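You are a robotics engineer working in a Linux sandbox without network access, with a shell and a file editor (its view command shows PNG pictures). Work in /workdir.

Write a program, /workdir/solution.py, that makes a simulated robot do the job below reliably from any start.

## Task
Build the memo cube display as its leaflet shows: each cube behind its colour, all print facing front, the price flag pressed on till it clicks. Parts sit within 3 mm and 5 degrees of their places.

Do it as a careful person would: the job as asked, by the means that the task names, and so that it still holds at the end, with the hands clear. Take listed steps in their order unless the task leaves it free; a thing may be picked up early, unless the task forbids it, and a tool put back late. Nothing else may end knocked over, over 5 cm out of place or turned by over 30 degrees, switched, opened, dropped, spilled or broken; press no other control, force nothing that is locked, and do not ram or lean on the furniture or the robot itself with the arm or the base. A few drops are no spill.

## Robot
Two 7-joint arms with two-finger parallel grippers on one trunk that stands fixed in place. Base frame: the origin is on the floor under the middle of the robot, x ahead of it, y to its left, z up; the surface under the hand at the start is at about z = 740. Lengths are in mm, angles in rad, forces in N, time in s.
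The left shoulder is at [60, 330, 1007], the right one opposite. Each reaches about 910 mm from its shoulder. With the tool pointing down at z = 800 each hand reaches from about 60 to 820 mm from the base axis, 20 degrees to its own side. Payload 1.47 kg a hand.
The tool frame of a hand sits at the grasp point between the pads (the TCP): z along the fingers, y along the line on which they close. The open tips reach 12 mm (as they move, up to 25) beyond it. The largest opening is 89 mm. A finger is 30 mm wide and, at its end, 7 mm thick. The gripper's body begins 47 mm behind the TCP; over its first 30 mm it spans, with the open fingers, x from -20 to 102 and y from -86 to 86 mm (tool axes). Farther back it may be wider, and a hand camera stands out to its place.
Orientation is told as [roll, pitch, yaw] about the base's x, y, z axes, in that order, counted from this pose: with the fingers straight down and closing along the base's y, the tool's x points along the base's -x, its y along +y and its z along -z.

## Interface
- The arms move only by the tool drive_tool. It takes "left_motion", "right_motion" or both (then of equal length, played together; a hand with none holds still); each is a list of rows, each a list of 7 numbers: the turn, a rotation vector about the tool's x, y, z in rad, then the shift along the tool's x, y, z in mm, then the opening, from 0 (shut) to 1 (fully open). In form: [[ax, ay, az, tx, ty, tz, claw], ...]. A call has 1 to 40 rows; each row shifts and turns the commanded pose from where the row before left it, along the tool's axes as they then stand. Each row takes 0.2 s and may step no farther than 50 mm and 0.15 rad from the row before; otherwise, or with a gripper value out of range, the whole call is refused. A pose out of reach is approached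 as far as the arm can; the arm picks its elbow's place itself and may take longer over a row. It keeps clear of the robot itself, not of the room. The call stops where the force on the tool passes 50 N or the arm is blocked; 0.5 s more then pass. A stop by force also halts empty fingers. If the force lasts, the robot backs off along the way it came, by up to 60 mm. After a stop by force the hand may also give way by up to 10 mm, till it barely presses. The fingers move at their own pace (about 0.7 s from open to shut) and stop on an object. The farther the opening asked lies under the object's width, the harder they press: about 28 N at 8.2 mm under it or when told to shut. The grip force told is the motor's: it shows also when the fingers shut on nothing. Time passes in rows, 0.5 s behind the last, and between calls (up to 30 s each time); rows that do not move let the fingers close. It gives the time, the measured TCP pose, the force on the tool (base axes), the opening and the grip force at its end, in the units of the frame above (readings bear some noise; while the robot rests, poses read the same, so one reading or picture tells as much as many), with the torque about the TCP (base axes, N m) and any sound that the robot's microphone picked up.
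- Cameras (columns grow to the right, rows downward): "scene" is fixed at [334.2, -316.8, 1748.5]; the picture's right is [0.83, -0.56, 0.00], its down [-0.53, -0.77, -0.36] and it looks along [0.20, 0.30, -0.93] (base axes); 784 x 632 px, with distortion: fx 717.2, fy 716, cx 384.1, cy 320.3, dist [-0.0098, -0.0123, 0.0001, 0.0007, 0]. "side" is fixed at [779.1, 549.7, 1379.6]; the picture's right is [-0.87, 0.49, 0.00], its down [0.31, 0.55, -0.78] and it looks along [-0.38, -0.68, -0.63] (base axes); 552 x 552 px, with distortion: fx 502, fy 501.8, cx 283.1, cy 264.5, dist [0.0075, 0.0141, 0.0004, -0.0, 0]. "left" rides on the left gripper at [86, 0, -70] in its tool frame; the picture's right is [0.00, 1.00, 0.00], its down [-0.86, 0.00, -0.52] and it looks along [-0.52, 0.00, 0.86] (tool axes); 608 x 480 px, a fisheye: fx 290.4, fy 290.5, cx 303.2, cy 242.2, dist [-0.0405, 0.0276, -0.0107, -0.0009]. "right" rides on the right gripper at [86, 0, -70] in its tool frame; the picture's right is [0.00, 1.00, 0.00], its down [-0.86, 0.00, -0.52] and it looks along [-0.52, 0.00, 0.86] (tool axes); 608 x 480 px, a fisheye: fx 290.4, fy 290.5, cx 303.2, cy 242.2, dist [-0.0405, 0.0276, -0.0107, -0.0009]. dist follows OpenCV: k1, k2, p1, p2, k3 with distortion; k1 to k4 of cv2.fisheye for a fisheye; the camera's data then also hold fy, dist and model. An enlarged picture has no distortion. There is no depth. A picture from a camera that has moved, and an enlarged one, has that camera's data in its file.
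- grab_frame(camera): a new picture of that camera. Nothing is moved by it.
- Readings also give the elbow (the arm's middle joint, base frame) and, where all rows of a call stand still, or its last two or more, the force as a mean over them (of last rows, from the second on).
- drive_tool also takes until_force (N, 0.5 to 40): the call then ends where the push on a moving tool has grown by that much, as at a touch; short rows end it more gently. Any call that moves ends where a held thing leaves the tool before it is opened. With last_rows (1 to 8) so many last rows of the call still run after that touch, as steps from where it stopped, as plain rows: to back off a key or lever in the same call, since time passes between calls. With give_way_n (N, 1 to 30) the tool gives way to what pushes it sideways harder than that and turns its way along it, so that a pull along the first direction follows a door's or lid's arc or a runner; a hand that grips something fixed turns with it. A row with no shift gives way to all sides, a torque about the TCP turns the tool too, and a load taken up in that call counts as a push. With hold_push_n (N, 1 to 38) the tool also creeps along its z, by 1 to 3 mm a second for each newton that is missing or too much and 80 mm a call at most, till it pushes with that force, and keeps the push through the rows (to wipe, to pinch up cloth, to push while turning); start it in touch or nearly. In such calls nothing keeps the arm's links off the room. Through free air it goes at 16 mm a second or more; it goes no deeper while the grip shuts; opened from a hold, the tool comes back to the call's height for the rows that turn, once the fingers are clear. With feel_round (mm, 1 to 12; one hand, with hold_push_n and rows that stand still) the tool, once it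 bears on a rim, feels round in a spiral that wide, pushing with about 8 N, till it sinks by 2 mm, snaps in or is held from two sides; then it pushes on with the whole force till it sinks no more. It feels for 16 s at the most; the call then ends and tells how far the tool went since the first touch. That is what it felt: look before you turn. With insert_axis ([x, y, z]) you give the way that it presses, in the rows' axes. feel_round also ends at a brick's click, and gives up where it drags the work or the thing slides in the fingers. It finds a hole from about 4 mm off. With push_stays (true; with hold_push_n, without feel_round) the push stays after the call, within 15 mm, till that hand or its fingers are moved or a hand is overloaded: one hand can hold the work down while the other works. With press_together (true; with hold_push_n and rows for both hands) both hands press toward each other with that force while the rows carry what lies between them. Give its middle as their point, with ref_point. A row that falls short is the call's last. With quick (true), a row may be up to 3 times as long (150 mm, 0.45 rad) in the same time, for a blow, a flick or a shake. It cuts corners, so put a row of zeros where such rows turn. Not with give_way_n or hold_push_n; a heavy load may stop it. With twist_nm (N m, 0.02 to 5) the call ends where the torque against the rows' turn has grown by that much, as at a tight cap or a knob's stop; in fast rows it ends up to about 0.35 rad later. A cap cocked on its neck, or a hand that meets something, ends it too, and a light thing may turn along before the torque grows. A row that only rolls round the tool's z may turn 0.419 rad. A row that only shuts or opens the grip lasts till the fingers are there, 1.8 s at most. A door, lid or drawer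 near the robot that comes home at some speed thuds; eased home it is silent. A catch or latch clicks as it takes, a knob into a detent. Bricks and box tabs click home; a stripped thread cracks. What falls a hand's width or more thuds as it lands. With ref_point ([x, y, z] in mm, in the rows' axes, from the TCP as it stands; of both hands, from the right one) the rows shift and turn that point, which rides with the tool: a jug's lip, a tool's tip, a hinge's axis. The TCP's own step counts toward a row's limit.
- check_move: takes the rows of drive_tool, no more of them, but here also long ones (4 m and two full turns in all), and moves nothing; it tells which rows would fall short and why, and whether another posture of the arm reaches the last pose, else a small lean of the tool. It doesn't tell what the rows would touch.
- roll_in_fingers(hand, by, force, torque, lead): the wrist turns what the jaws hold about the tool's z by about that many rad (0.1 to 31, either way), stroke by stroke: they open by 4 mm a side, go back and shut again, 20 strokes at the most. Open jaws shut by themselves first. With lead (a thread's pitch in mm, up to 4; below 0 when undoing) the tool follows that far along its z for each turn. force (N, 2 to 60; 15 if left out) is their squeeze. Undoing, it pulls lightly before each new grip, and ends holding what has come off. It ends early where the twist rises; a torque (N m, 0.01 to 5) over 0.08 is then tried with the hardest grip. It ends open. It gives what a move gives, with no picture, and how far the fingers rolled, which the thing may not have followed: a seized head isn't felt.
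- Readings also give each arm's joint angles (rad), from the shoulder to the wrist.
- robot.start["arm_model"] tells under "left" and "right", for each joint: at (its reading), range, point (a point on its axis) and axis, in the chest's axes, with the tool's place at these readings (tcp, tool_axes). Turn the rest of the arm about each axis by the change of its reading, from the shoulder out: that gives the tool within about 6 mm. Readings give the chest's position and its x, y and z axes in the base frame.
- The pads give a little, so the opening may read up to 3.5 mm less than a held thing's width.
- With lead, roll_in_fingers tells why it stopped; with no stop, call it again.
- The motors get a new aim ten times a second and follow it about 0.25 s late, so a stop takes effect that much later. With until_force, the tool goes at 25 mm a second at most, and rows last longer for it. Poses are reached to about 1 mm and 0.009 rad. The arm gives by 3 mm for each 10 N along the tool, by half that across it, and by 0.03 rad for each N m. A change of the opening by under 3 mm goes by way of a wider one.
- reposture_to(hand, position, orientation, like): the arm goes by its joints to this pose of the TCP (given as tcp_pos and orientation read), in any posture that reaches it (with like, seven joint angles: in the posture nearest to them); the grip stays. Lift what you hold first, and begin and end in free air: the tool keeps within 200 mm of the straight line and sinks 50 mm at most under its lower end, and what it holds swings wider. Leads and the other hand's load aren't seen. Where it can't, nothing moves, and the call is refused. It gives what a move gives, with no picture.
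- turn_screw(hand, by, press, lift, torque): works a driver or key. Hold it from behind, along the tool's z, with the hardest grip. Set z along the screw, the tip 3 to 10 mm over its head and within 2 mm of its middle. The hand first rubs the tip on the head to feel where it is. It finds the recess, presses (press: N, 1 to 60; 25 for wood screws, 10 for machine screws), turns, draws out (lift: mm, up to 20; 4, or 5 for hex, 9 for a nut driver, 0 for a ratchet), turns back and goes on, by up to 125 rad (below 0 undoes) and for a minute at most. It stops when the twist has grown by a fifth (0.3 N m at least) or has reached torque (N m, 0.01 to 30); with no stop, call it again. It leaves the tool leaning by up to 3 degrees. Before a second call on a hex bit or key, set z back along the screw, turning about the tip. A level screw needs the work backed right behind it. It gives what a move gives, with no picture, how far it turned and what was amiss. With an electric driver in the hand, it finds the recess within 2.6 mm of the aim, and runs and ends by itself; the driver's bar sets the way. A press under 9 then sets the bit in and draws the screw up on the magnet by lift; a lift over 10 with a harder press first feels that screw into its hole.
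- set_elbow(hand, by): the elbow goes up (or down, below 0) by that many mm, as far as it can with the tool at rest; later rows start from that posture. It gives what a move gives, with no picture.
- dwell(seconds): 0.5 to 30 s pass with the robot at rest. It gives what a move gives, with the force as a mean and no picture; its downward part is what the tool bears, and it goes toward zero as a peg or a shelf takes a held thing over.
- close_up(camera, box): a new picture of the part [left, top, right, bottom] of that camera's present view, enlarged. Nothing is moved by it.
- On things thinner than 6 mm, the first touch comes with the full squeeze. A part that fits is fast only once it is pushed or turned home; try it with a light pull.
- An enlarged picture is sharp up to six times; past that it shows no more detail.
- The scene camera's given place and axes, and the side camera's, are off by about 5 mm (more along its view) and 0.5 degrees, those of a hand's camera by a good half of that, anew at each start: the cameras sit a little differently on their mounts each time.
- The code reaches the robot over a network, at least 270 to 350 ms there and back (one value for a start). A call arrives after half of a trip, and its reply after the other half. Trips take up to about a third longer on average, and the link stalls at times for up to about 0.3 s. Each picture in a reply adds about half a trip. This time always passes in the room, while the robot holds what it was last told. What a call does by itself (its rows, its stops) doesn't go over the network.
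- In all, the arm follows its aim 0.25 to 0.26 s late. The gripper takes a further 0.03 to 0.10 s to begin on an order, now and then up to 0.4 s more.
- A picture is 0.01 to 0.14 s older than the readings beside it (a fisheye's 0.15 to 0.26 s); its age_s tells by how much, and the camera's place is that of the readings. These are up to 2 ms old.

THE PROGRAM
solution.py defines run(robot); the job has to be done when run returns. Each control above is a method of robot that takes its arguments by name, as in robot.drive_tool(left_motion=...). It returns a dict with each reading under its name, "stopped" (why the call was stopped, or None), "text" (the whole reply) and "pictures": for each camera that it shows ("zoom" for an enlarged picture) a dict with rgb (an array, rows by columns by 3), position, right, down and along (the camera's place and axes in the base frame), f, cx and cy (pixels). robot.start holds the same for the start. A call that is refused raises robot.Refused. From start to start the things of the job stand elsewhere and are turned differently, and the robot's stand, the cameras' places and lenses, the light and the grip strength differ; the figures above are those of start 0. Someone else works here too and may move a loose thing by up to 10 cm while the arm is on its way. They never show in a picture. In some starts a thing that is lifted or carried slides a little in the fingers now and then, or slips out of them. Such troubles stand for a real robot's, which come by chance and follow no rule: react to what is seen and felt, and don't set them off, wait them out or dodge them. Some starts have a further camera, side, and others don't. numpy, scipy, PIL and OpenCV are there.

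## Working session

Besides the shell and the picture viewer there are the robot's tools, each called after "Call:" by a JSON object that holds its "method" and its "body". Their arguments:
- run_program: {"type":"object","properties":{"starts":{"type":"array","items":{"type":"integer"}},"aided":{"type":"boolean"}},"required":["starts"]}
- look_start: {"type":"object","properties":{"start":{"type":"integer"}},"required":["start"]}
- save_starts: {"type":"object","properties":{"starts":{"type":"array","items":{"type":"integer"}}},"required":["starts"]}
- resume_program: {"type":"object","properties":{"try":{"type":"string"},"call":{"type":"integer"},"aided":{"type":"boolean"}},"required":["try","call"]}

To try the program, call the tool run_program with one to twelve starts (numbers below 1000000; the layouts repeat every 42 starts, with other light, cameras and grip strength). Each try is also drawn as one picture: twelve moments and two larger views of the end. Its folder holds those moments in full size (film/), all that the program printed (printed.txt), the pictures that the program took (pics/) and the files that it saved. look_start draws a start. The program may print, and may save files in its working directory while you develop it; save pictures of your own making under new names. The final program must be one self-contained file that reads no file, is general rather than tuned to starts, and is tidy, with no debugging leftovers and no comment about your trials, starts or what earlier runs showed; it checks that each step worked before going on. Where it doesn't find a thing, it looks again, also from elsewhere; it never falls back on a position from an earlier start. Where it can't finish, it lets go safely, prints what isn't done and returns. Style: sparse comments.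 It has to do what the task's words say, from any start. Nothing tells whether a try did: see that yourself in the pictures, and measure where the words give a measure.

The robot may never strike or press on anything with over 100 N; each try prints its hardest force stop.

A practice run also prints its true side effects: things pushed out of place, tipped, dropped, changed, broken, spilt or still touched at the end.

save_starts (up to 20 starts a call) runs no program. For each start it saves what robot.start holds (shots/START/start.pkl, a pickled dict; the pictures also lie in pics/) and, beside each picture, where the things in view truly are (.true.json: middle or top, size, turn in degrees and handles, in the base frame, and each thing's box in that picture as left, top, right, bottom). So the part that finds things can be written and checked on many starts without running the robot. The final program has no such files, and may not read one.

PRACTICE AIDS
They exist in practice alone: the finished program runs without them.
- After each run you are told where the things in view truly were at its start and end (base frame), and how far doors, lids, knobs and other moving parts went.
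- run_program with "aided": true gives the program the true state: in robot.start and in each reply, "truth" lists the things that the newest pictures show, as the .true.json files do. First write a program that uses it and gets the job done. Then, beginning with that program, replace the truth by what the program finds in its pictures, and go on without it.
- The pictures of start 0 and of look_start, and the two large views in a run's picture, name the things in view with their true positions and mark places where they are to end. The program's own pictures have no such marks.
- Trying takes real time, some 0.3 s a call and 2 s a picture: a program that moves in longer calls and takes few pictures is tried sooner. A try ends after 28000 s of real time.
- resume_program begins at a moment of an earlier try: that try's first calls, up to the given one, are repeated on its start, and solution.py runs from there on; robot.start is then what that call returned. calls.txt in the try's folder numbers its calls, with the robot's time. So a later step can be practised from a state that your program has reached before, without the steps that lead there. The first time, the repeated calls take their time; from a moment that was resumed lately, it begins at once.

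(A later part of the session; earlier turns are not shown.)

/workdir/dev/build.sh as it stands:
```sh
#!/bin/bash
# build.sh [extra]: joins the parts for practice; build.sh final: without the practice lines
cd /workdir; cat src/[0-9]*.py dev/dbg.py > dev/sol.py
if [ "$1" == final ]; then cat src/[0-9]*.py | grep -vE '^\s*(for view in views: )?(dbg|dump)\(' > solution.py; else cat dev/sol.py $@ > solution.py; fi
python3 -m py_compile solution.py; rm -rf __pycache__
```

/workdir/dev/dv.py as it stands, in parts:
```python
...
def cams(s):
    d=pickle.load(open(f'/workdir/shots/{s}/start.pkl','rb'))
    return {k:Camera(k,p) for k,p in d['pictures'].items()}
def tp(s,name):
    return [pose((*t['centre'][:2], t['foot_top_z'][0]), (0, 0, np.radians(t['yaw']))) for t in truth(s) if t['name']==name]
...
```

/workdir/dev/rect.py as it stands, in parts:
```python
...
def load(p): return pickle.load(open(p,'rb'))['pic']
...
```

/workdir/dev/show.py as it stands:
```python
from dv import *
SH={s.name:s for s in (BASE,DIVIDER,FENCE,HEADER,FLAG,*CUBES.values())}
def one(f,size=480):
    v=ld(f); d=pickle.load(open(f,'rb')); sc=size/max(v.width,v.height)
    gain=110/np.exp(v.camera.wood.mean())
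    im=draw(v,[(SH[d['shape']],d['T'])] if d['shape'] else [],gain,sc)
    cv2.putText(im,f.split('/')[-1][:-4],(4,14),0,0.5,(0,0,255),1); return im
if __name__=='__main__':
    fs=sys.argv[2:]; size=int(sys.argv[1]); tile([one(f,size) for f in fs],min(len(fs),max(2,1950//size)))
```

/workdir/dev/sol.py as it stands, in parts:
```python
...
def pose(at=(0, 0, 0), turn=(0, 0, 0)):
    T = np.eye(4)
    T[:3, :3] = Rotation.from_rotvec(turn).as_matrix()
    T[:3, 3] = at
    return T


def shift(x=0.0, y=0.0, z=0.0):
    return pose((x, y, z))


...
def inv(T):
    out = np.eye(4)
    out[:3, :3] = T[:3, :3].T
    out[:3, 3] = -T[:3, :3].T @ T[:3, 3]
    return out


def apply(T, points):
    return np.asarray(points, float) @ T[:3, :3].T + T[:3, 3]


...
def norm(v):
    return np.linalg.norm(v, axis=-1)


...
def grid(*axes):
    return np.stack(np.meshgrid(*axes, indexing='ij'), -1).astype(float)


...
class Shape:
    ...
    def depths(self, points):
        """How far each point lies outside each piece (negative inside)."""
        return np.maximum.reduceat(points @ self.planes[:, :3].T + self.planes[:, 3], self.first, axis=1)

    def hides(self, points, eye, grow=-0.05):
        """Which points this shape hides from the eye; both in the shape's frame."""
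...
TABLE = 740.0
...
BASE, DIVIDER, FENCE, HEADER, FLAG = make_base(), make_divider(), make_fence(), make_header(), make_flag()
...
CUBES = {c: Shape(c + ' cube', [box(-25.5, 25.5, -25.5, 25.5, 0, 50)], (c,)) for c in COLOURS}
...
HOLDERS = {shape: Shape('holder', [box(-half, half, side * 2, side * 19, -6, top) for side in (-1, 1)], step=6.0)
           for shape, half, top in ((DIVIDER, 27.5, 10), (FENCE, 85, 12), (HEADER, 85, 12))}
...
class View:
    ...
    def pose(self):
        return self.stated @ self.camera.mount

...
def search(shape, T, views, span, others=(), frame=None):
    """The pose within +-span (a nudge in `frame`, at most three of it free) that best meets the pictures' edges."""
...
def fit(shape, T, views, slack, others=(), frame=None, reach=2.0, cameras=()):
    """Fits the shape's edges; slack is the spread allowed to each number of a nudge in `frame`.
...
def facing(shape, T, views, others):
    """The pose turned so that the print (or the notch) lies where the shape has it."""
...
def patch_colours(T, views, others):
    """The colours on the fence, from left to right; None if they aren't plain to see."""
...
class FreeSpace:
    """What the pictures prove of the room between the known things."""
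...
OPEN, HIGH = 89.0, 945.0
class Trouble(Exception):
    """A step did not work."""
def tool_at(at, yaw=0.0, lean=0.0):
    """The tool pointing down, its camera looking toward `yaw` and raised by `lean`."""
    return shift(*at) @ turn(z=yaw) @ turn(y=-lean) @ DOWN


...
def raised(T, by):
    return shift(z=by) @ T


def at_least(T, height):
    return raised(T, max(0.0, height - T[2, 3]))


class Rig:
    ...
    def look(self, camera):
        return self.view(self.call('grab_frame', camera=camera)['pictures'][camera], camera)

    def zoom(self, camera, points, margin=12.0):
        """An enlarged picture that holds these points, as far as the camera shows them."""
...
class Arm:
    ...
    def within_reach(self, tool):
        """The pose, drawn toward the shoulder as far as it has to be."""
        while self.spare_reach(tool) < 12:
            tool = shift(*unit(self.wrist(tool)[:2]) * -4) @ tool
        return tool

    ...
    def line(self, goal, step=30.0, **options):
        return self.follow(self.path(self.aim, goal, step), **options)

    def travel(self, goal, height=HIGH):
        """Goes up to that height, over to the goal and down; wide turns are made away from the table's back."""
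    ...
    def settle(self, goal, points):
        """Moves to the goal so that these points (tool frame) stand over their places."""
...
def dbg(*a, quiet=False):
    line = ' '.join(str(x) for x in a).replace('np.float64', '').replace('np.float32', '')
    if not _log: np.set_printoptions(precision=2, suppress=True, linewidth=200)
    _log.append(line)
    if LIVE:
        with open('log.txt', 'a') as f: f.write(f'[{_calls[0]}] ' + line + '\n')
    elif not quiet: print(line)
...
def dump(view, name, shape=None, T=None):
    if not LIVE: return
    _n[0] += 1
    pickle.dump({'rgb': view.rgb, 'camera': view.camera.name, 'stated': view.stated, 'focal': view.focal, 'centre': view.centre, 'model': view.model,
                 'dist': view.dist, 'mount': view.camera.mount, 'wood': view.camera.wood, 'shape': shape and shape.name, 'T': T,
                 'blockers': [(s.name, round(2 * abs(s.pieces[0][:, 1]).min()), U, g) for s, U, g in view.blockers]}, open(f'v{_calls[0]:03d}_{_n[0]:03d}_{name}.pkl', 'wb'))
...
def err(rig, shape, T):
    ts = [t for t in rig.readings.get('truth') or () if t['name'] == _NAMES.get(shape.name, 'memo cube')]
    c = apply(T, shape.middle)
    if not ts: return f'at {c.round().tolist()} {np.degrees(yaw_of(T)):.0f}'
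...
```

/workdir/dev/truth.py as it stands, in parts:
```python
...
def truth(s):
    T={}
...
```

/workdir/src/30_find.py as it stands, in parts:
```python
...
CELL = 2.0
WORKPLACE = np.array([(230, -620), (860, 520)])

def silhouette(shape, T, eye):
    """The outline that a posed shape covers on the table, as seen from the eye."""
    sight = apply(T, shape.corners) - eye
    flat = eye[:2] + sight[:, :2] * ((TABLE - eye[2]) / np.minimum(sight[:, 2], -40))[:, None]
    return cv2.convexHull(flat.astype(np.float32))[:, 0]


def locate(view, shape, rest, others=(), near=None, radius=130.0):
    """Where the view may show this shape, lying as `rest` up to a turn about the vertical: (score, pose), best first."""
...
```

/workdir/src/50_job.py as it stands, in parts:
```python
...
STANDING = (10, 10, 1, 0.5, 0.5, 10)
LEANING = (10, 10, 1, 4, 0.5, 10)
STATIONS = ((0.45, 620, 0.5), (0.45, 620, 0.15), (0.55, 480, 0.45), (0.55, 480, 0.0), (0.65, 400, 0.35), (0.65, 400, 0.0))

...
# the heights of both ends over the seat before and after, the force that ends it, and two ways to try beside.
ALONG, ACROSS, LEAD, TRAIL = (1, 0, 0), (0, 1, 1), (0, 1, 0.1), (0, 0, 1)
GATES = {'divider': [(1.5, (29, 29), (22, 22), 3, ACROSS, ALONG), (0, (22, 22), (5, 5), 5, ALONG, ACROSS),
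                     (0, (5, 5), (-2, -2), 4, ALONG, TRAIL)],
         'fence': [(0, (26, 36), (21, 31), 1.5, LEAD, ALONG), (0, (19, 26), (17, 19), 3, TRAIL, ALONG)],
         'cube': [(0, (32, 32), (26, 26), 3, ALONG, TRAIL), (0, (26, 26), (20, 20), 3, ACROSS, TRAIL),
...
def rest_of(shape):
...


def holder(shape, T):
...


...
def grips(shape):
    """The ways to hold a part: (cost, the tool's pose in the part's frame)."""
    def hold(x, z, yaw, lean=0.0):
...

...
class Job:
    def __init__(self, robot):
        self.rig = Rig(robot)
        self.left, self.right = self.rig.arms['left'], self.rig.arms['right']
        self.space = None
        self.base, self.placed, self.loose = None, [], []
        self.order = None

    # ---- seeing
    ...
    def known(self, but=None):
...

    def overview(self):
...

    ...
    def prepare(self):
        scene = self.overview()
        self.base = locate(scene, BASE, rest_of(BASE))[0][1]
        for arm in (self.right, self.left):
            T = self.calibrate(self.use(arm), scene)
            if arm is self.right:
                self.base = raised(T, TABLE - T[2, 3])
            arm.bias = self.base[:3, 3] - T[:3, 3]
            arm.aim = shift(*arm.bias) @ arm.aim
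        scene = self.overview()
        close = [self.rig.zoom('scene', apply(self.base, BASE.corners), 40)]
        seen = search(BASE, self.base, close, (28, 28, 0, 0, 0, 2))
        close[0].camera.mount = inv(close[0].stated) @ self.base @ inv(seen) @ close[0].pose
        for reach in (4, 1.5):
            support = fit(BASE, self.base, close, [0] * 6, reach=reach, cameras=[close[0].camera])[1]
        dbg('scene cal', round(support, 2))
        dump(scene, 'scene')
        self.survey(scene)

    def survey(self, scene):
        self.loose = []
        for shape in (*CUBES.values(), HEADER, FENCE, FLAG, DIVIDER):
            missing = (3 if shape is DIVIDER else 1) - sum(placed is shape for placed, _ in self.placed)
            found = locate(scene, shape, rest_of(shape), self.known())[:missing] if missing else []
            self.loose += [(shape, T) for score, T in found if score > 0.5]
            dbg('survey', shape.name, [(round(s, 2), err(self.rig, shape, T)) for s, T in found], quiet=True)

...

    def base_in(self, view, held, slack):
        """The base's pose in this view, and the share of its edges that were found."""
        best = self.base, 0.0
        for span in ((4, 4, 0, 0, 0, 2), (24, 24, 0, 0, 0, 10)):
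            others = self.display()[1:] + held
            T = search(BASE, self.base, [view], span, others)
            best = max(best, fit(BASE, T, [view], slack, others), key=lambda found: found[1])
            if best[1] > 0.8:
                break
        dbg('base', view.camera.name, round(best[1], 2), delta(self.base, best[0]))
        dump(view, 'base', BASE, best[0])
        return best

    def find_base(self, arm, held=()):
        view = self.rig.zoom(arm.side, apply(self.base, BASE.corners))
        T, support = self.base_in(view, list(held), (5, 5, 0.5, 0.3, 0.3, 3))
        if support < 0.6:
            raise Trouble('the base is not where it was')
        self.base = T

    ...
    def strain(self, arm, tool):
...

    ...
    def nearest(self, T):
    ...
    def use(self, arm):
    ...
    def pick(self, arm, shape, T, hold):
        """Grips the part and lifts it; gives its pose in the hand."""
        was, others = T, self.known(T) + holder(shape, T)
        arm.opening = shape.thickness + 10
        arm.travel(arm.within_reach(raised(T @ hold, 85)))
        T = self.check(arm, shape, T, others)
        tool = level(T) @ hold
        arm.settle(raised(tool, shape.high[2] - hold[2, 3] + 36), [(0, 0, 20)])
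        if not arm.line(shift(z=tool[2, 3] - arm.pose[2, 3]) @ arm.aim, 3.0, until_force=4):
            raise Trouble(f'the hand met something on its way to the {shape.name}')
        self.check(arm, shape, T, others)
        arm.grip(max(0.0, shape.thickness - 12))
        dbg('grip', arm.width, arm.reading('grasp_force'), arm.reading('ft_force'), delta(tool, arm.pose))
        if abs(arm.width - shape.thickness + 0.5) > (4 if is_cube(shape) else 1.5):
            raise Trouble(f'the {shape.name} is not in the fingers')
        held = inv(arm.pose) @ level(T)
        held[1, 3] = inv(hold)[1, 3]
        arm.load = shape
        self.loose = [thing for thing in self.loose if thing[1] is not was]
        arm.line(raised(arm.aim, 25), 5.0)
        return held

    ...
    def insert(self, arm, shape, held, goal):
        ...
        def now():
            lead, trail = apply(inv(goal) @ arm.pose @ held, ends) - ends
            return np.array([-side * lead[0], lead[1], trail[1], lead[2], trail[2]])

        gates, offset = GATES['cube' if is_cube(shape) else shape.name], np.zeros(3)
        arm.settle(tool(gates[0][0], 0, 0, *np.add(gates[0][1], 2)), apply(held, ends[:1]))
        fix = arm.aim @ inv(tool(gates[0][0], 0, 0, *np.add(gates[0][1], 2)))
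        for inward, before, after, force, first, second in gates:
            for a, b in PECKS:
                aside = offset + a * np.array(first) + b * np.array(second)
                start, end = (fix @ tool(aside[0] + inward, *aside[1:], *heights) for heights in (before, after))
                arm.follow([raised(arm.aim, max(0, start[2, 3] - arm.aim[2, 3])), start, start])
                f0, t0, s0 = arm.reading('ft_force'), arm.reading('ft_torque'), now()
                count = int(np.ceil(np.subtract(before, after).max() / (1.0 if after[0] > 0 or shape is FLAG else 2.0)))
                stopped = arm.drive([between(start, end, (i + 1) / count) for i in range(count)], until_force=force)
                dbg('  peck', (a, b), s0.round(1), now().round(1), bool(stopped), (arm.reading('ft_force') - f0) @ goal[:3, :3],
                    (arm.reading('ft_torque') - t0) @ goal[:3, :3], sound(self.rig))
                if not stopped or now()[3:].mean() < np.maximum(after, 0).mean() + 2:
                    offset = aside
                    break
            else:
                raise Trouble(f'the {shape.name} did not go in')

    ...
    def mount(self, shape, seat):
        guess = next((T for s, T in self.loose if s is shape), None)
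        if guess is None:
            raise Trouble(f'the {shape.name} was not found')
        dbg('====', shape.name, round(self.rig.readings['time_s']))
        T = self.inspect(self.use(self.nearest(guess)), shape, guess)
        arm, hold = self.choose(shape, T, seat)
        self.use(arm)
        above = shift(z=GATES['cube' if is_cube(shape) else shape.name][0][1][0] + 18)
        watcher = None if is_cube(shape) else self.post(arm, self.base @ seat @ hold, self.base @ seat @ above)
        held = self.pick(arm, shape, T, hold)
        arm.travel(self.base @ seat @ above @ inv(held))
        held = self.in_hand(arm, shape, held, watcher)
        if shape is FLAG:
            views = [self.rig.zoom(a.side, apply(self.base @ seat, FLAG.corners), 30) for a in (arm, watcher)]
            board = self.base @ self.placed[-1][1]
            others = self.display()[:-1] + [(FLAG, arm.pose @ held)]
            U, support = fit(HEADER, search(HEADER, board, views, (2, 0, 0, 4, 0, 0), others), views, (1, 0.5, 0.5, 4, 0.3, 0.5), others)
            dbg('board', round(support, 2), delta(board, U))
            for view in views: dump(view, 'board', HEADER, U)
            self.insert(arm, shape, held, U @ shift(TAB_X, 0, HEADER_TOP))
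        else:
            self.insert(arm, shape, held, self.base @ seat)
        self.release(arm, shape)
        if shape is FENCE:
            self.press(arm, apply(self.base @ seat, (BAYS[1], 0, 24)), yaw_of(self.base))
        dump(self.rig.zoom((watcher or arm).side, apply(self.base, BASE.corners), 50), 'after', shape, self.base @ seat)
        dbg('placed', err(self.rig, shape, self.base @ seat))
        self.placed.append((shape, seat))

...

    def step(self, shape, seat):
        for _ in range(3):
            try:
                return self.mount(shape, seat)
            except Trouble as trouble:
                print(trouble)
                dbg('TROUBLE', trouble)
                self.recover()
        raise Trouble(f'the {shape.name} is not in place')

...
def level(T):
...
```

```bash
cd /workdir && dev/lg 013_start5 | awk '/====/{f=1} f' | grep -v facing; dev/lg 013_start9 | grep -E "peck|in hand|TROUB|post|====|base|check|short"
```

```text
[30] ==== divider 64
[37] inspect divider 0.97 err [0.6, -2.2, 0.4] -0 tilt 0
[38] options [((2.6), 'r', [0.0, 0.0, 39.0], (3.1)), ((4.1), 'r', [4.0, -0.0, 41.0], (3.1)), ((4.4), 'l', [4.0, -0.0, 41.0], (3.1))]
[38] post 1.2 [ 300.  165. 1021.] -1.31 32
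[42] check 0.94 [ 0.11 -0.24 -0.03] [-0.33 -0.05  0.28]
[45] check 1.0 [-0.24  0.15 -0.07] [ 0.23 -0.05 -0.21]
[46] grip 3.0 24.5 [-0.6  0.   0.2] [-0.48 -0.33  0.83] [ 0.11 -0.23  0.07]
[49] base right 0.97 [-0.26  0.29  0.09] [-0.01  0.02  0.05]
[51] base left 0.89 [ 0.12 -1.18  0.3 ] [-0.1   0.01 -0.13]
[52] in hand 0.86 [0.09 2.18 0.54] [ 0.17 -0.08 -0.41] err [0.6, -1.5, 0.3] 0 tilt 1
[58]   peck (0, 0) [ 2.2 -0.3 -0.4 28.1 27.9] [ 1.7  0.1 -0.  22.  21.8] False [-0.47 -0.17 -1.2 ] [ 0.   -0.   -0.01] 
[60]   peck (0, 0) [ 0.1 -0.2 -0.4 22.1 21.9] [ 0.  -0.1 -0.2  4.8  4.6] False [-1.53  0.46  1.5 ] [ 0.03 -0.03  0.03] 
[62]   peck (0, 0) [ 0.  -0.1 -0.2  4.9  4.7] [0.1 0.2 0.  0.8 0.6] True [1.57 0.37 1.7 ] [-0.02 -0.    0.01] 
[65] placed err [1.1, -2.4, 0.6] -0 tilt 0
[65] ==== divider 127
[73] inspect divider 0.77 err [-0.2, -2.2, 0.6] 0 tilt 0
[74] options [((3.7), 'r', [0.0, 0.0, 39.0], (3.1)), ((6.0), 'r', [7.0, 0.0, 43.0], (-0.0)), ((6.2), 'r', [4.0, -0.0, 41.0], (3.1))]
[74] post 1.2 [ 316.  112. 1021.] -1.31 32
[78] check 0.95 [-0.5  -0.06 -0.09] [-0.01 -0.02  0.2 ]
[83] check 0.99 [-0.64 -0.34  0.07] [ 0.12 -0.07 -0.02]
[84] grip 2.9 25.2 [-0.3 -0.9  0.3] [ 0.98 -0.36 -0.71] [-0.    0.29  0.12]
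[87] base right 0.82 [ 0.39 -0.07 -0.17] [-0.01  0.03 -0.03]
[89] base left 0.91 [-0.08 -1.18  0.54] [-0.11 -0.03 -0.1 ]
[90] in hand 0.84 [0.27 2.32 0.84] [ 0.1  -0.21 -0.42] err [0.5, -2.6, 0.4] -1 tilt 0
[94]   peck (0, 0) [ 1.5  0.2  0.3 29.4 29.3] [ 1.6 -0.5 -0.3 23.1 23. ] False [-0.47 -0.17 -0.2 ] [ 0.03 -0.01  0.02] 
[96]   peck (0, 0) [ 0.7 -0.3 -0.2 23.5 23.2] [-0.2 -0.4 -0.6  5.7  5.4] False [-0.88  1.93  1.1 ] [ 0.08  0.05 -0.07] 
[98]   peck (0, 0) [-0.1 -0.5 -0.5  5.7  5.4] [-0.1 -0.6 -0.6  0.9  0.8] True [-0.06 -0.19 -0.2 ] [ 0.   -0.06  0.04] 
[101] placed err [1.1, -2.0, 0.4] -0 tilt 0
[101] ==== divider 200
[109] inspect divider 0.2 err [-21.7, 569.7, 0.5] 113 tilt 4
[110] options [((2.4), 'l', [0.0, 0.0, 39.0], (-0.0)), ((15.4), 'l', [4.0, 0.0, 41.0], (-0.0)), ((16.4), 'l', [0.0, 0.0, 39.0], (3.1))]
[110] post 1.2 [ 486. -525. 1021.] 1.83 30
[113] check 0.03 [1.9  3.54 0.02] [-0.01  0.    0.24]
[113] TROUBLE the divider has moved
[118] ==== divider 250
[125] inspect divider 0.23 err [-18.2, 560.8, 1.9] -66 tilt 4
[126] options [((3.0), 'l', [0.0, 0.0, 39.0], (3.1)), ((13.3), 'l', [4.0, -0.0, 41.0], (3.1)), ((15.4), 'l', [0.0, 0.0, 39.0], (-0.0))]
[126] post 1.2 [ 486. -525. 1021.] 1.83 30
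[129] check 0.01 [ 0.61 -0.8  -0.  ] [-0.   -0.   -0.85]
[129] TROUBLE the divider has moved
[134] ==== divider 297
[141] inspect divider 0.21 err [-19.3, 565.8, 0.7] 113 tilt 4
[142] options [((1.2), 'l', [0.0, 0.0, 39.0], (-0.0)), ((13.8), 'l', [-4.0, 0.0, 41.0], (-0.0)), ((16.5), 'l', [0.0, 0.0, 39.0], (3.1))]
[142] post 1.2 [ 486. -525. 1021.] 1.83 30
[145] check 0.04 [-2.09  3.16  0.02] [-0.    0.   -0.23]
[145] TROUBLE the divider has moved
[7] base tries [(0.3), (0.94)]
[19] base tries [(0.94), (0.2)]
[30] ==== divider 71
[38] post 1.2 [ 552.  358. 1021.] -1.57 26
[42] check 0.98 [ 0.54 -0.48  0.  ] [-0.12 -0.03  0.14]
[48] check 0.99 [-0.34  0.42 -0.45] [ 0.18 -0.05 -0.1 ]
[52] base right 0.95 [-0.31  0.    0.41] [ 0.04  0.04 -0.02]
[54] base left 0.9 [-0.18  0.09 -0.4 ] [-0.03  0.04  0.11]
[55] in hand 0.91 [-0.57 -0.05 -0.07] [ 0.24 -0.37 -0.8 ] err [1.6, 0.1, 0.6] -1 tilt 0
[61]   peck (0, 0) [ 2.   1.   0.7 29.  29. ] [ 0.9  0.4  0.8 21.7 21.6] False [-0.68 -0.52 -0.2 ] [ 0.06 -0.06 -0.02] 
[63]   peck (0, 0) [-0.4  0.4  0.6 21.6 21.6] [-1.  -0.   0.2  5.8  5.7] False [-1.18 -0.54 -0.4 ] [ 0.01 -0.05 -0.  ] 
[65]   peck (0, 0) [-0.9  0.   0.3  5.4  5.4] [-0.8 -0.1  0.1  2.   2. ] True [ 0.6  -0.08 -0.2 ] [ 0.04  0.   -0.02] 
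[67]   peck (0.8, 0) [-0.9  0.1  0.4  4.4  4.4] [-0.9  0.1 -0.   0.4  0.4] True [-0.37 -0.91  0.6 ] [-0.06 -0.03 -0.05] 
[70] ==== divider 147
[79] post 1.2 [ 550. -301. 1020.] 1.57 27
[83] check 1.0 [ 0.33 -0.43 -0.02] [-0.06 -0.02  0.25]
[89] check 0.93 [-0.26  0.11 -0.14] [ 0.31  0.01 -0.15]
[93] base left 0.92 [ 0.32 -0.18 -0.32] [ 0.   -0.02  0.17]
[95] base right 0.97 [0.25 0.22 0.06] [-0.06  0.   -0.18]
[96] in hand 0.71 [ 0.98 -0.23 -0.41] [ 0.33 -0.7  -0.45] err [1.6, -0.3, 0.7] -0 tilt 0
[102]   peck (0, 0) [ 2.2  0.1  0.3 28.5 28.8] [ 2.4  0.3  0.5 21.2 21.5] False [0.4  0.11 1.  ] [ 0.02 -0.01 -0.01] 
[104]   peck (0, 0) [ 0.9  0.6  0.7 21.3 21.6] [0.7 0.5 0.7 3.9 4.2] False [-0.38 -0.71  0.2 ] [-0.05 -0.02  0.03] 
[106]   peck (0, 0) [0.6 0.5 0.7 4.1 4.4] [-0.4 -0.1  0.1  0.3  0.6] True [ 0.93 -1.07  0.5 ] [ 0.01 -0.05 -0.02] 
[109] ==== divider 222
[117] post 1.2 [ 548.  246. 1021.] -1.57 29
[120] check 1.0 [-0.23 -0.51 -0.06] [-0.16 -0.06  0.16]
[124] check 0.99 [-0.6   0.21 -0.26] [ 0.1  -0.07 -0.2 ]
[128] base right 0.92 [-0.38  0.64  0.17] [-0.01  0.03 -0.17]
[130] base left 0.9 [ 0.18 -0.02 -0.19] [-0.02  0.03  0.08]
[131] in hand 0.87 [-0.44 -0.07 -2.99] [ 0.51  0.07 -0.12] err [2.2, 0.7, 0.9] -1 tilt 1
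[135]   peck (0, 0) [ 1.3  0.1  0.2 29.7 29.7] [ 1.1  0.1  0.2 22.4 22.4] False [0.39 0.31 1.3 ] [-0.02 -0.   -0.05] 
[137]   peck (0, 0) [ 1.1  0.1  0.2 22.5 22.5] [1.2 0.4 0.7 5.1 5.1] False [ 1.01 -0.37  1.5 ] [-0.02  0.05  0.04] 
[139]   peck (0, 0) [1.2 0.4 0.7 5.1 5.1] [ 1.6 -0.2 -0.1  3.3  3.5] True [0.09 0.2  1.2 ] [ 0.02 -0.06 -0.01] 
[141]   peck (0.8, 0) [1.3 0.1 0.2 4.1 4.1] [2.8 0.1 0.2 3.2 3.4] True [ 0.1 -0.1  1.3] [ 0.01  0.   -0.03] 
[143]   peck (-0.8, 0) [1.  0.3 0.4 5.3 5.3] [0.1 0.1 0.2 0.2 0.2] True [-0.89 -0.33  1.1 ] [-0.    0.01  0.05] 
[146] ==== fence 296
[149] TROUBLE the fence is not where it was
[153] ==== fence 315
[156] TROUBLE the fence is not where it was
[160] ==== fence 334
[162] TROUBLE the fence is not where it was
```

```bash
cd /workdir && grep -h "survey" runs/013_start5/log.txt | grep -E "divider|fence" | cut -c1-260; python3 dev/show.py 640 runs/013_start5/v118*scene.pkl runs/013_start9/v030*scene.pkl runs/013_start3/v030*scene.pkl runs/013_start3/v145*wide.pkl runs/013_start5/v10[0-9]*wide.pkl
```

```text
[30] survey fence [(0.46, 'err [15.0, 681.3, 0.0] -96 tilt 0')]
[30] survey divider [(0.88, 'err [0.7, -1.8, 0.5] 179 tilt 0'), (0.77, 'err [-0.3, -1.5, 0.5] -180 tilt 0'), (0.67, 'err [2.7, 383.3, 0.5] -92 tilt 0')]
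[118] survey fence [(0.46, 'err [15.0, 679.3, 0.0] -96 tilt 0')]
[118] survey divider [(0.67, 'err [0.7, 469.3, 0.5] -92 tilt 4')]
[134] survey fence [(0.46, 'err [15.0, 683.2, 0.0] -96 tilt 0')]
[134] survey divider [(0.68, 'err [0.7, 469.3, 0.5] -92 tilt 4')]
[150] survey fence [(0.46, 'err [15.0, 681.3, 0.0] -96 tilt 0')]
[150] survey divider [(0.68, 'err [0.7, 469.3, 0.5] -92 tilt 4')]
```

View /workdir/out/a.png

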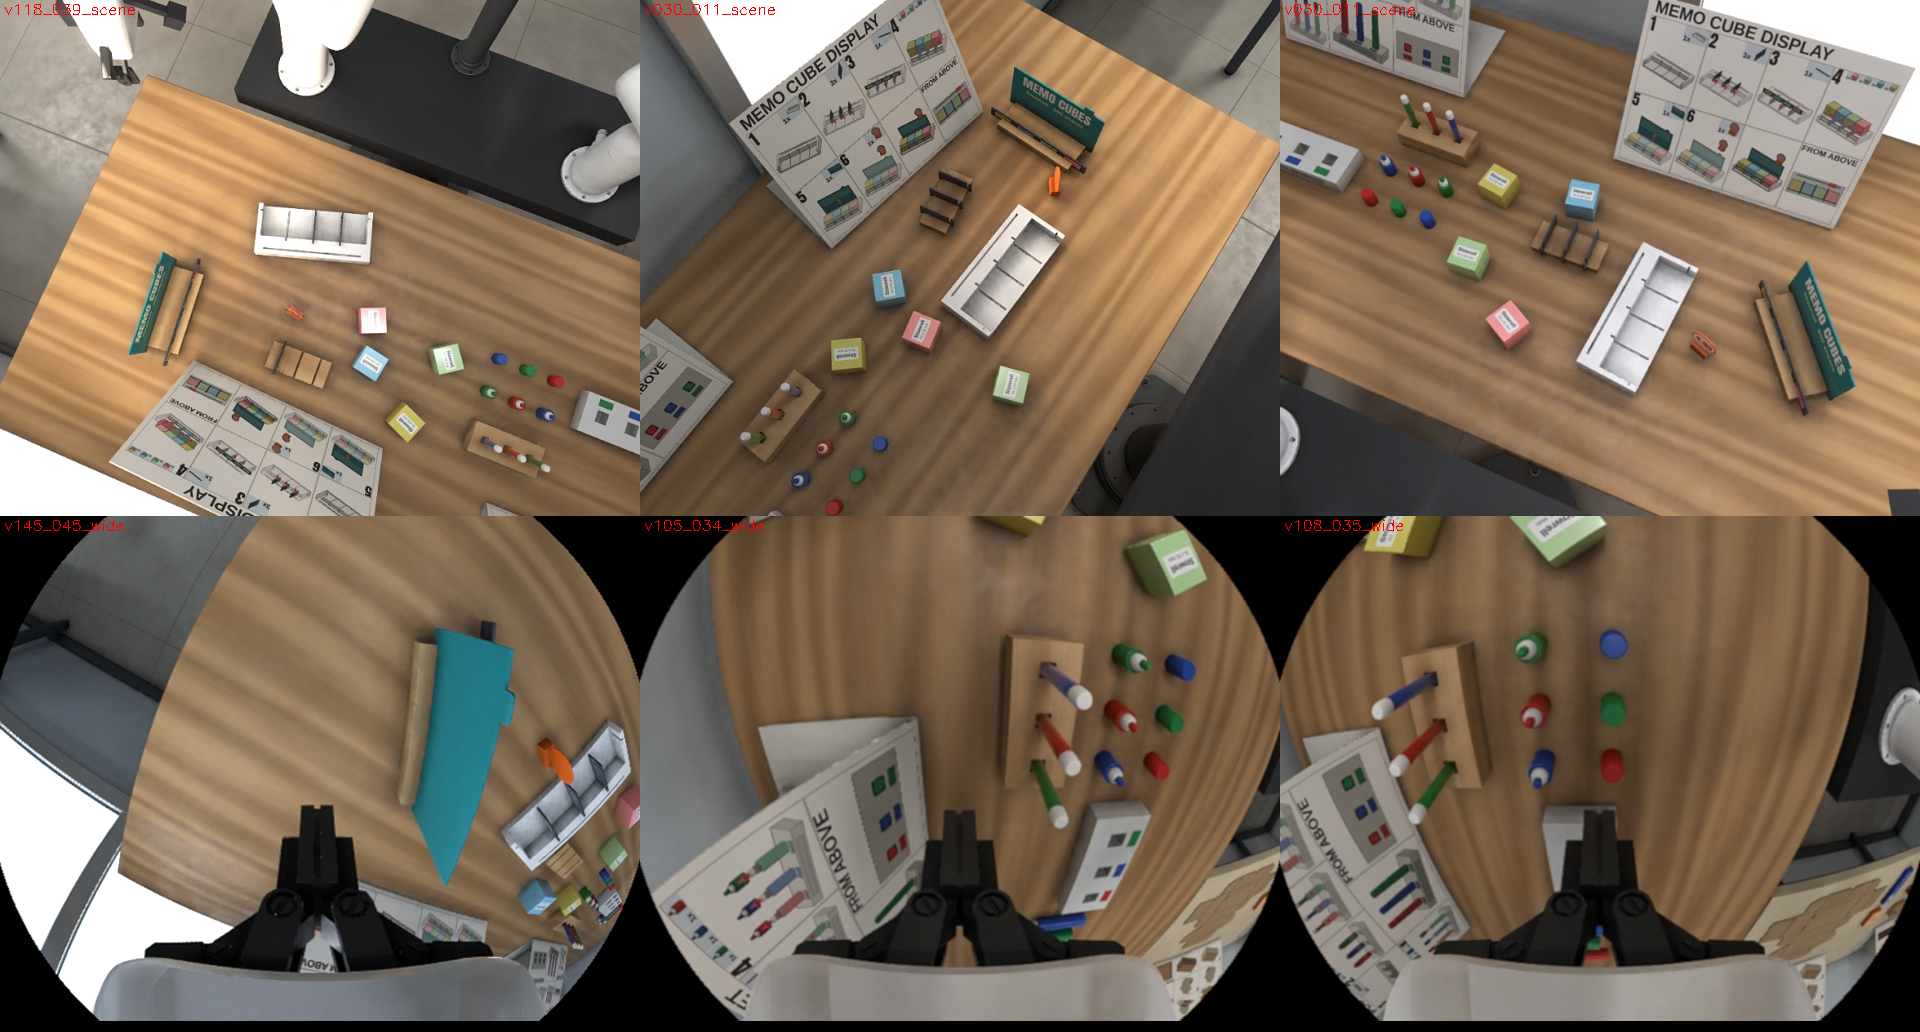

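```bash
cd /workdir && cat dev/f1.py; ls runs/009_start13 | head -30; ls runs/013_start5/pics | head; cat runs/013_start5/pics/$(ls runs/013_start5/pics | grep zoom | grep json | head -1) | cut -c1-600
```

```text
from dv import *
for s in (0,7,13,19,29,38):
    C=cams(s); v=ld(f'runs/009_start{s}/scene.pkl',C)
    others=[]
    items=[(BASE,740,tp(s,'display base'),PI)]+[(CUBES[c],740,[T],PI/2) for c,T in zip(COLOURS,tp(s,'memo cube'))]+[(HEADER,746,tp(s,'header board'),PI),(FENCE,746,tp(s,'front fence'),PI),(FLAG,740,tp(s,'price flag'),PI),(DIVIDER,746,[T@turn(z=PI/2) for T in tp(s,'divider')],PI)]
    for sh,z,Ts,per in items:
        t=time.time(); F=locate(v,sh,shift(z=z),others); n=len(Ts)
        e=[]
        for sc,T in F[:n]:
            U=min(Ts,key=lambda U:norm(U[:2,3]-T[:2,3])); e.append(f'{sc:.2f} d={norm(U[:2,3]-T[:2,3]):.0f} a={np.degrees((yaw_of(T)-yaw_of(U)+per/2)%per-per/2):.0f}')
            others.append((sh,T))
        print(s,sh.name,e,'next',[round(f[0],2) for f in F[n:n+2]],f'{time.time()-t:.1f}s')
cal_left0.pkl
cal_left1.pkl
cal_left2.pkl
cal_left3.pkl
cal_right0.pkl
cal_right1.pkl
cal_right2.pkl
cal_right3.pkl
calls.txt
film
film.png
pics
printed.txt
scene.pkl
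solution.py
tile0.pkl
tile1.pkl
tile2.pkl
tile3.pkl
tile4.pkl
tile5.pkl
wide_left0.pkl
wide_left1.pkl
wide_left2.pkl
wide_left3.pkl
wide_right0.pkl
wide_right1.pkl
wide_right2.pkl
wide_right3.pkl
000_left.json
000_left.png
000_right.json
000_right.png
000_scene.json
000_scene.png
000_side.json
000_side.png
005_scene.json
005_scene.png
{"position": [229.5, -133.2, 993.0], "right": [0.2708, 0.9626, -0.0032], "down": [0.7861, -0.2192, 0.578], "along": [0.5557, -0.159, -0.816], "f": 488.1, "cx": 286.6, "cy": 327.9, "age_s": 0.2}
```

```bash
cd /workdir && python3 - <<'E'
p='src/30_find.py'; s=open(p).read()
s=s.replace('''    sight = apply(T, shape.corners) - eye
''','''    corners = apply(T, shape.corners)
    if corners[:, 2].min() > TABLE + 4:
        corners[:, 2] = corners[:, 2].clip(TABLE + 18)
    sight = corners - eye
''')
s=s.replace("WORKPLACE = np.array([(230, -620), (860, 520)])","WORKPLACE = np.array([(250, -580), (830, 470)])")
open(p,'w').write(s)
E
dev/build.sh; cd dev; cat > f2.py <<'E'
from dv import *
from multiprocessing import Pool
import os
def one(s):
    C=cams(s); v=View(C['scene'].lens,C['scene'])
    vis=[tuple(t['centre']) for t in json.load(open(f'/workdir/shots/{s}/pics/000_scene.true.json'))['things']]
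    others=[(BASE,T) for T in tp(s,'display base')]+[(CUBES['pink'],T) for T in tp(s,'memo cube')]+[(HEADER,T) for T in tp(s,'header board')]
    out=f'{s}'
    for sh,name in ((FENCE,'front fence'),(DIVIDER,'divider')):
        F=locate(v,sh,shift(z=746),others)
        Ts=[t for t in truth(s) if t['name']==name]
        out+=f' | {name[-5:]} '+' '.join(('+' if any(norm(T[:2,3]-t['centre'][:2])<19 for t in Ts) else '')+f'{sc:.2f}' for sc,T in F[:3 if sh is FENCE else 6])+f' vis {sum(tuple(t["centre"]) in vis for t in Ts)}'
    return out
if __name__=='__main__':
    cv2.setNumThreads(1)
    with Pool(2) as p:
        for o in p.imap(one,range(42)): print(o)
E
OMP_NUM_THREADS=1 python3 f2.py
```

```text
0 | fence +0.51 0.51 0.49 vis 1 | vider 0.90 0.90 +0.90 +0.74 +0.71 vis 3
1 | fence 0.40 0.39 0.36 vis 1 | vider +0.90 +0.82 +0.79 0.74 0.55 vis 3
2 | fence 0.44 +0.43 0.38 vis 1 | vider +0.78 0.75 +0.70 0.60 vis 3
3 | fence 0.44 0.44 +0.40 vis 1 | vider +0.97 +0.93 +0.87 0.78 vis 3
4 | fence +0.89 0.75 0.57 vis 1 | vider +0.97 +0.97 +0.93 0.73 0.71 0.66 vis 3
5 | fence +0.51 0.51 0.48 vis 1 | vider +0.94 +0.93 +0.83 0.75 0.67 vis 3
6 | fence +0.45 0.43 0.42 vis 1 | vider +0.91 +0.89 +0.87 0.59 0.59 vis 3
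7 | fence 0.50 0.47 0.47 vis 1 | vider +0.97 +0.93 +0.90 0.68 vis 3
8 | fence 0.49 +0.49 0.49 vis 1 | vider 0.95 0.94 +0.87 +0.80 vis 3
9 | fence +0.81 0.65 0.65 vis 1 | vider +0.96 +0.96 +0.95 0.65 vis 3
10 | fence +0.87 0.74 0.54 vis 1 | vider +0.92 +0.88 +0.86 0.81 0.78 vis 3
11 | fence +0.91 0.75 0.61 vis 1 | vider +0.92 +0.90 0.88 0.88 0.87 +0.87 vis 3
12 | fence 0.42 0.42 0.42 vis 1 | vider 0.95 0.95 0.83 0.81 0.70 0.66 vis 3
13 | fence +0.94 0.83 0.81 vis 1 | vider 0.95 0.95 0.94 +0.91 vis 3
14 | fence +0.80 0.72 0.51 vis 1 | vider 0.96 0.95 0.93 +0.90 +0.89 +0.84 vis 3
15 | fence +0.78 0.70 0.65 vis 1 | vider +0.93 +0.87 +0.78 0.70 0.69 vis 3
16 | fence +0.74 0.65 +0.63 vis 1 | vider +0.87 +0.86 +0.84 0.68 0.66 vis 3
17 | fence +0.83 0.69 0.57 vis 1 | vider +0.85 +0.84 +0.84 0.68 0.66 0.65 vis 3
18 | fence +0.87 0.68 0.58 vis 1 | vider +0.93 +0.88 +0.85 0.79 0.77 0.75 vis 3
19 | fence +0.40 0.40 0.30 vis 1 | vider 0.84 +0.73 +0.67 0.59 vis 3
20 | fence +0.58 0.53 0.51 vis 1 | vider +0.77 0.74 +0.71 0.68 0.66 0.62 vis 3
21 | fence +0.90 0.69 0.66 vis 1 | vider +0.95 0.94 0.94 +0.92 +0.91 vis 3
22 | fence 0.51 0.49 0.47 vis 1 | vider +0.81 0.77 +0.74 +0.72 vis 3
23 | fence +0.66 0.63 0.50 vis 1 | vider 0.81 +0.78 0.69 +0.68 0.66 vis 3
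24 | fence +0.90 0.75 0.74 vis 1 | vider +0.95 +0.95 0.91 0.87 0.85 vis 3
25 | fence +0.53 0.51 0.35 vis 1 | vider +0.92 +0.87 +0.80 0.73 0.70 vis 3
26 | fence +0.86 0.68 0.64 vis 1 | vider +0.88 0.77 0.76 0.74 +0.69 vis 3
27 | fence +0.77 0.69 0.58 vis 1 | vider 0.80 0.74 0.58 0.49 0.48 vis 3
28 | fence +0.92 0.78 0.68 vis 1 | vider +0.91 +0.89 0.89 +0.82 0.80 vis 3
29 | fence +0.90 0.78 0.76 vis 1 | vider +0.91 +0.90 +0.87 0.73 0.71 0.71 vis 3
30 | fence +0.63 0.57 0.52 vis 1 | vider 0.90 0.86 +0.85 +0.83 0.64 vis 3
31 | fence +0.90 0.78 0.45 vis 1 | vider +0.96 +0.95 +0.93 0.90 0.86 0.85 vis 3
32 | fence +0.57 0.54 0.46 vis 1 | vider +0.86 +0.83 +0.80 0.77 0.74 vis 3
33 | fence +0.55 0.54 0.38 vis 1 | vider +0.78 +0.77 0.75 +0.74 vis 3
34 | fence 0.61 0.57 0.50 vis 1 | vider +0.91 +0.83 0.76 0.72 vis 3
35 | fence 0.50 0.46 0.38 vis 1 | vider +0.79 0.77 +0.62 0.60 vis 3
36 | fence +0.64 0.53 0.40 vis 1 | vider +0.96 +0.95 +0.94 0.86 0.74 vis 3
37 | fence 0.54 0.51 0.49 vis 1 | vider +0.83 0.78 0.75 +0.75 0.69 +0.63 vis 3
38 | fence +0.60 0.59 0.51 vis 1 | vider +0.88 0.76 +0.74 0.63 vis 3
39 | fence 0.54 0.52 0.40 vis 1 | vider +0.88 +0.85 +0.84 0.84 0.58 vis 3
40 | fence +0.77 0.48 0.42 vis 1 | vider +0.97 +0.97 +0.95 0.77 0.73 0.67 vis 3
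41 | fence +0.64 0.63 0.50 vis 1 | vider 0.87 0.85 +0.84 +0.82 +0.80 0.68 vis 3
```

```bash
cd /workdir && python3 - <<'E'
p='src/50_job.py'; s=open(p).read()
a=s.index('    def survey('); b=s.index('    def base_in(')
s=s[:a]+'''    def missing(self, shape):
        return (3 if shape is DIVIDER else 1) - sum(other is shape for other, _ in self.placed + self.loose)

    def survey(self, view, shapes, near=None, radius=140.0):
        """Notes the parts that this view shows and that a closer picture bears out."""
        for shape in shapes:
            found = locate(view, shape, rest_of(shape), self.known(), near, radius) if self.missing(shape) else []
            for score, T in found[:self.missing(shape) + 3]:
                if score > 0.35 and self.missing(shape) and not self.taken(shape, T):
                    close = self.rig.zoom(view.camera.name, apply(T, shape.corners), 20)
                    T, support = self.measure(shape, T, [close], self.known(), 10.0)
                    dbg('survey', view.camera.name, shape.name, round(score, 2), round(support, 2), err(self.rig, shape, T), quiet=True)
                    dump(close, 'survey', shape, T)
                    if support > 0.5 and not self.taken(shape, T):
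                        self.loose.append((shape, T))

    def taken(self, shape, T):
        """Whether a known thing already fills that place."""
        points = apply(T, shape.skin)
        return any(np.mean(other.depths(apply(inv(U), points)).min(1) < 5) > 0.3 for other, U in self.known())

    def seek(self, shape):
        """Looks for a part from above and, failing that, goes over the table with the hands' cameras."""
        def found():
            return next((T for other, T in self.loose if other is shape), None)

        if found() is None:
            self.survey(self.overview(), PARTS)
        hints = [T[:3, 3] for other, T in self.loose if other is HEADER and shape is FENCE] + self.last_seen.get(shape, [])
        for spot in hints[-2:] + sorted(SWEEP, key=lambda spot: norm(spot - np.mean(hints or SWEEP, axis=0))):
            if found() is None:
                arm = self.use(self.nearest(shift(*spot)))
                arm.opening = 0.0
                with contextlib.suppress(Trouble):
                    arm.travel(arm.within_reach(tool_at((spot[0] - 70, spot[1] + 60 * (shape is FENCE), HIGH + 40))))
                self.survey(self.rig.look(arm.side), [shape], spot, 200.0)
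        if found() is None:
            raise Trouble(f'the {shape.name} was not found')
        return found()

    def forget(self, T):
        self.loose = [thing for thing in self.loose if thing[1] is not T]

    def measure(self, shape, T, views, others, span=6.0):
        T = search(shape, T, views, (span, span, 0, 0, 0, min(100 * span / shape.radius, 15)), others + holder(shape, T))
        if shape in HOLDERS:
            T = search(shape, T, views, (shape.radius / 4, 2, 0, 5, 0, 0), others + holder(shape, T))
        return fit(shape, T, views, LEANING if shape in HOLDERS else STANDING, others + holder(shape, T))

    def inspect(self, arm, shape, guess):
        """Looks at a loose part from two sides; gives its pose, facing the right way."""
        self.forget(guess)
        self.last_seen.setdefault(shape, []).append(guess[:3, 3])
        tools = [at_least(level(guess) @ hold, HIGH + 60 * (shape is HEADER)) for cost, hold in grips(shape) if cost == 0]
        tool = min(tools, key=lambda T: self.strain(arm, T))
        stations = []
        for side in (-1, 1):
            eye = apply(tool @ shift(y=150 * side), arm.camera[:3, 3])
            hidden = np.any([other.hides(apply(inv(U) @ guess, shape.skin), apply(inv(U), eye)) for other, U in self.known()], 0)
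            stations.append(tool @ shift(y=side * (150 if hidden.mean() < 0.4 else 20)))
        T, views, wides = guess, [], []
        arm.opening = 0.0
        for station in stations:
            arm.travel(arm.within_reach(station))
            wides.append(self.rig.look(arm.side))
            views.append(self.rig.zoom(arm.side, apply(T, shape.corners)))
        T, support = self.measure(shape, T, views, self.known())
        others = self.known() + holder(shape, T)
        T, support = fit(shape, facing(shape, T, views, others), views, LEANING, others)
        dbg('inspect', shape.name, round(support, 2), err(self.rig, shape, T))
        for view in views: dump(view, 'inspect', shape, T)
        if support < 0.5:
            raise Trouble(f'the {shape.name} is not where it was')
        if shape is FENCE:
            self.order = patch_colours(T, views, others)
        self.loose.append((shape, T))
        for other, U in self.loose[:-1]:
            if norm(U[:2, 3] - T[:2, 3]) < 130:
                V, support = self.measure(other, U, wides, self.known(U))
                dbg('  neighbour', other.name, round(support, 2), err(self.rig, other, V))
                self.forget(U)
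                self.loose += [(other, V)] * bool(support > 0.4)
        self.survey(wides[-1], [shape], T[:3, 3], 100.0)
        self.space = FreeSpace([*wides, self.rig.look('scene')], self.known())
        return T

'''+s[b:]
s=s.replace("        self.survey(scene)\n\n    def missing","        self.survey(scene, PARTS)\n\n    def missing")
s=s.replace("        self.order = None\n","        self.order, self.last_seen = None, {}\n")
s=s.replace("STATIONS = (","PARTS = (*CUBES.values(), HEADER, FLAG, FENCE, DIVIDER)\nSWEEP = list(grid((420, 660), (-400, -170, 60, 290), [TABLE]).reshape(-1, 3))\nSTATIONS = (")
s=s.replace('''        guess = next((T for s, T in self.loose if s is shape), None)
        if guess is None:
            raise Trouble(f'the {shape.name} was not found')
''','''        guess = self.seek(shape)
''')
s=s.replace('''        scene = self.overview()
        dump(scene, 'scene')
        self.survey(scene)

    def step''','''
    def step''')
s=s.replace('''        was, others = T, self.known(T) + holder(shape, T)
''','''        self.forget(T)
        others = self.known() + holder(shape, T)
''')
s=s.replace("        self.loose = [thing for thing in self.loose if thing[1] is not was]\n","")
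s=s.replace('''        tool = level(T) @ hold
        arm.settle(raised(tool, shape.high[2] - hold[2, 3] + 36), [(0, 0, 20)])
        if not arm.line(shift(z=tool[2, 3] - arm.pose[2, 3]) @ arm.aim, 3.0, until_force=4):''','''        T = T if shape in HOLDERS else level(T)
        tool, up = T @ hold, T[:3, 2]
        arm.settle(shift(*up * (shape.high[2] - hold[2, 3] + 36)) @ tool, [(0, 0, 20)])
        if not arm.line(shift(*up * (up @ (tool - arm.pose)[:3, 3])) @ arm.aim, 3.0, until_force=4):''')
s=s.replace("held = inv(arm.pose) @ level(T)\n        held[1, 3] = inv(hold)[1, 3]","held = inv(hold)\n        held[[0, 2], 3] = (inv(arm.pose) @ T)[[0, 2], 3]")
s=s.replace("        arm.line(raised(arm.aim, 25), 5.0)\n        return held","        arm.line(shift(*up * 25) @ arm.aim, 5.0)\n        return held")
s=s.replace("        if support < 0.6:\n            raise Trouble(f'the {shape.name} has moved')","        if support < 0.45:\n            raise Trouble(f'the {shape.name} has moved')")
s=s.replace("if not stopped or now()[3:].mean() < np.maximum(after, 0).mean() + 2:","if not stopped or (now()[3:] < np.maximum(after, 0) + 2.2).all():")
s=s.replace("(0, (19, 26), (17, 19), 3, TRAIL, ALONG)]","(0, (19, 26), (17, 18), 6, TRAIL, ALONG)]")
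s=s.replace("(0, (5, 5), (-2, -2), 4, ALONG, TRAIL)]","(-0.3, (5, 5), (-2, -2), 4, -ALONG, TRAIL)]").replace("ALONG, ACROSS, LEAD, TRAIL = (1, 0, 0), (0, 1, 1), (0, 1, 0.1), (0, 0, 1)","ALONG, ACROSS, LEAD, TRAIL = np.array([(1, 0, 0), (0, 1, 1), (0, 1, 0.1), (0, 0, 1)])")
s=s.replace("a * np.array(first) + b * np.array(second)","a * first + b * second")
open(p,'w').write(s)
E
dev/build.sh
```

```text
(no output)
```

Call:
{"method": "run_program", "body": {"starts": [5,9], "aided": true}}

```text
start 5: the program ran to its end; ended at 330 s after 183 calls; force stops 0; side effects: none; picture: runs/014_start5/film.png
truly, at the start (base frame, mm): display base middle [405.0, -174.0, 757.0], turned -73.0 degrees; divider middle [666.0, -58.0, 762.0], turned -89.0 degrees; divider middle [667.0, -98.0, 762.0], turned -89.0 degrees; divider middle [667.0, -138.0, 762.0], turned -89.0 degrees; front fence middle [656.0, -365.0, 758.0], turned -174.0 degrees; header board middle [661.0, -410.0, 808.0], turned -174.0 degrees; memo cube middle [690.0, 133.0, 765.0], turned -113.0 degrees; memo cube middle [609.0, 28.0, 765.0], turned -101.0 degrees; memo cube middle [545.0, 166.0, 765.0], turned 35.0 degrees; memo cube middle [529.0, 3.0, 765.0], turned 23.0 degrees; price flag middle [572.0, -148.0, 772.0], turned 78.0 degrees; marker cap middle [505.0, 270.0, 756.0], turned -90.0 degrees; board holder middle [658.0, -388.0, 749.0], turned -174.0 degrees; nib holder middle [575.0, 270.0, 766.0], turned -90.0 degrees; marker cap middle [505.0, 330.0, 756.0], turned -90.0 degrees; ink cartridge middle [665.0, 285.0, 803.0], turned -90.0 degrees
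truly, at the end (base frame, mm): display base middle [405.0, -174.0, 757.0], turned -73.0 degrees; divider middle [377.0, -124.0, 764.0], turned -73.0 degrees; divider middle [394.0, -178.0, 764.0], turned -73.0 degrees; divider middle [410.0, -230.0, 764.0], turned -73.0 degrees; front fence middle [656.0, -365.0, 758.0], turned -174.0 degrees; header board middle [661.0, -410.0, 808.0], turned -174.0 degrees; memo cube middle [690.0, 133.0, 765.0], turned -113.0 degrees; memo cube middle [609.0, 28.0, 765.0], turned -101.0 degrees; memo cube middle [545.0, 166.0, 765.0], turned 35.0 degrees; memo cube middle [529.0, 3.0, 765.0], turned 23.0 degrees; price flag middle [572.0, -148.0, 772.0], turned 78.0 degrees; marker cap middle [505.0, 390.0, 756.0], turned -90.0 degrees; marker cap middle [505.0, 330.0, 756.0], turned -90.0 degrees; marker block middle [540.0, 550.0, 757.0], turned -90.0 degrees; nib holder middle [575.0, 390.0, 766.0], turned -90.0 degrees; nib holder middle [575.0, 330.0, 766.0], turned -90.0 degrees
the fence is not where it was
the fence is not where it was
the fence is not where it was
not finished: the fence is not in place
calls 183 cpu 24

start 9: the program ran to its end; ended at 736 s after 385 calls; force stops 0; side effects: cube header is still touched; picture: runs/014_start9/film.png
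truly, at the start (base frame, mm): display base middle [560.0, 1.0, 757.0], turned -92.0 degrees; divider middle [722.0, -14.0, 762.0], turned -79.0 degrees; divider middle [729.0, -53.0, 762.0], turned -79.0 degrees; divider middle [737.0, -93.0, 762.0], turned -79.0 degrees; front fence middle [660.0, -265.0, 758.0], turned 178.0 degrees; header board middle [659.0, -311.0, 808.0], turned 178.0 degrees; memo cube middle [688.0, 288.0, 765.0], turned 42.0 degrees; memo cube middle [705.0, 152.0, 765.0], turned -44.0 degrees; memo cube middle [434.0, 167.0, 765.0], turned -69.0 degrees; memo cube middle [610.0, 181.0, 765.0], turned -77.0 degrees; price flag middle [578.0, -203.0, 772.0], turned -54.0 degrees; board holder middle [659.0, -289.0, 749.0], turned 178.0 degrees; marker cap middle [555.0, 370.0, 756.0], turned -90.0 degrees; divider holder middle [729.0, -53.0, 748.0], turned -79.0 degrees
truly, at the end (base frame, mm): display base middle [560.0, 1.0, 757.0], turned -92.0 degrees; divider middle [549.0, 2.0, 764.0], turned -92.0 degrees; divider middle [547.0, -55.0, 764.0], turned -92.0 degrees; divider middle [551.0, 57.0, 764.0], turned -92.0 degrees; front fence middle [523.0, 2.0, 763.0], turned -92.0 degrees; header board middle [604.0, -6.0, 854.0], turned -92.0 degrees; memo cube middle [554.0, 85.0, 776.0], turned -92.0 degrees; memo cube middle [552.0, 30.0, 776.0], turned -92.0 degrees; memo cube middle [550.0, -25.0, 776.0], turned -92.0 degrees; memo cube middle [548.0, -82.0, 776.0], turned -92.0 degrees; price flag middle [578.0, -203.0, 772.0], turned -54.0 degrees; divider holder middle [729.0, -53.0, 748.0], turned -79.0 degrees; display leaflet middle [914.0, -70.0, 873.0], turned -98.0 degrees; board holder middle [659.0, -288.0,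 749.0], turned 178.0 degrees; nib holder middle [625.0, 370.0, 766.0], turned -90.0 degrees; marker cap middle [555.0, 370.0, 756.0], turned -90.0 degrees
the divider is not where it was
the blue cube slipped out of the fingers
the base is not where it was
not finished: stuck
calls 385 cpu 29
```

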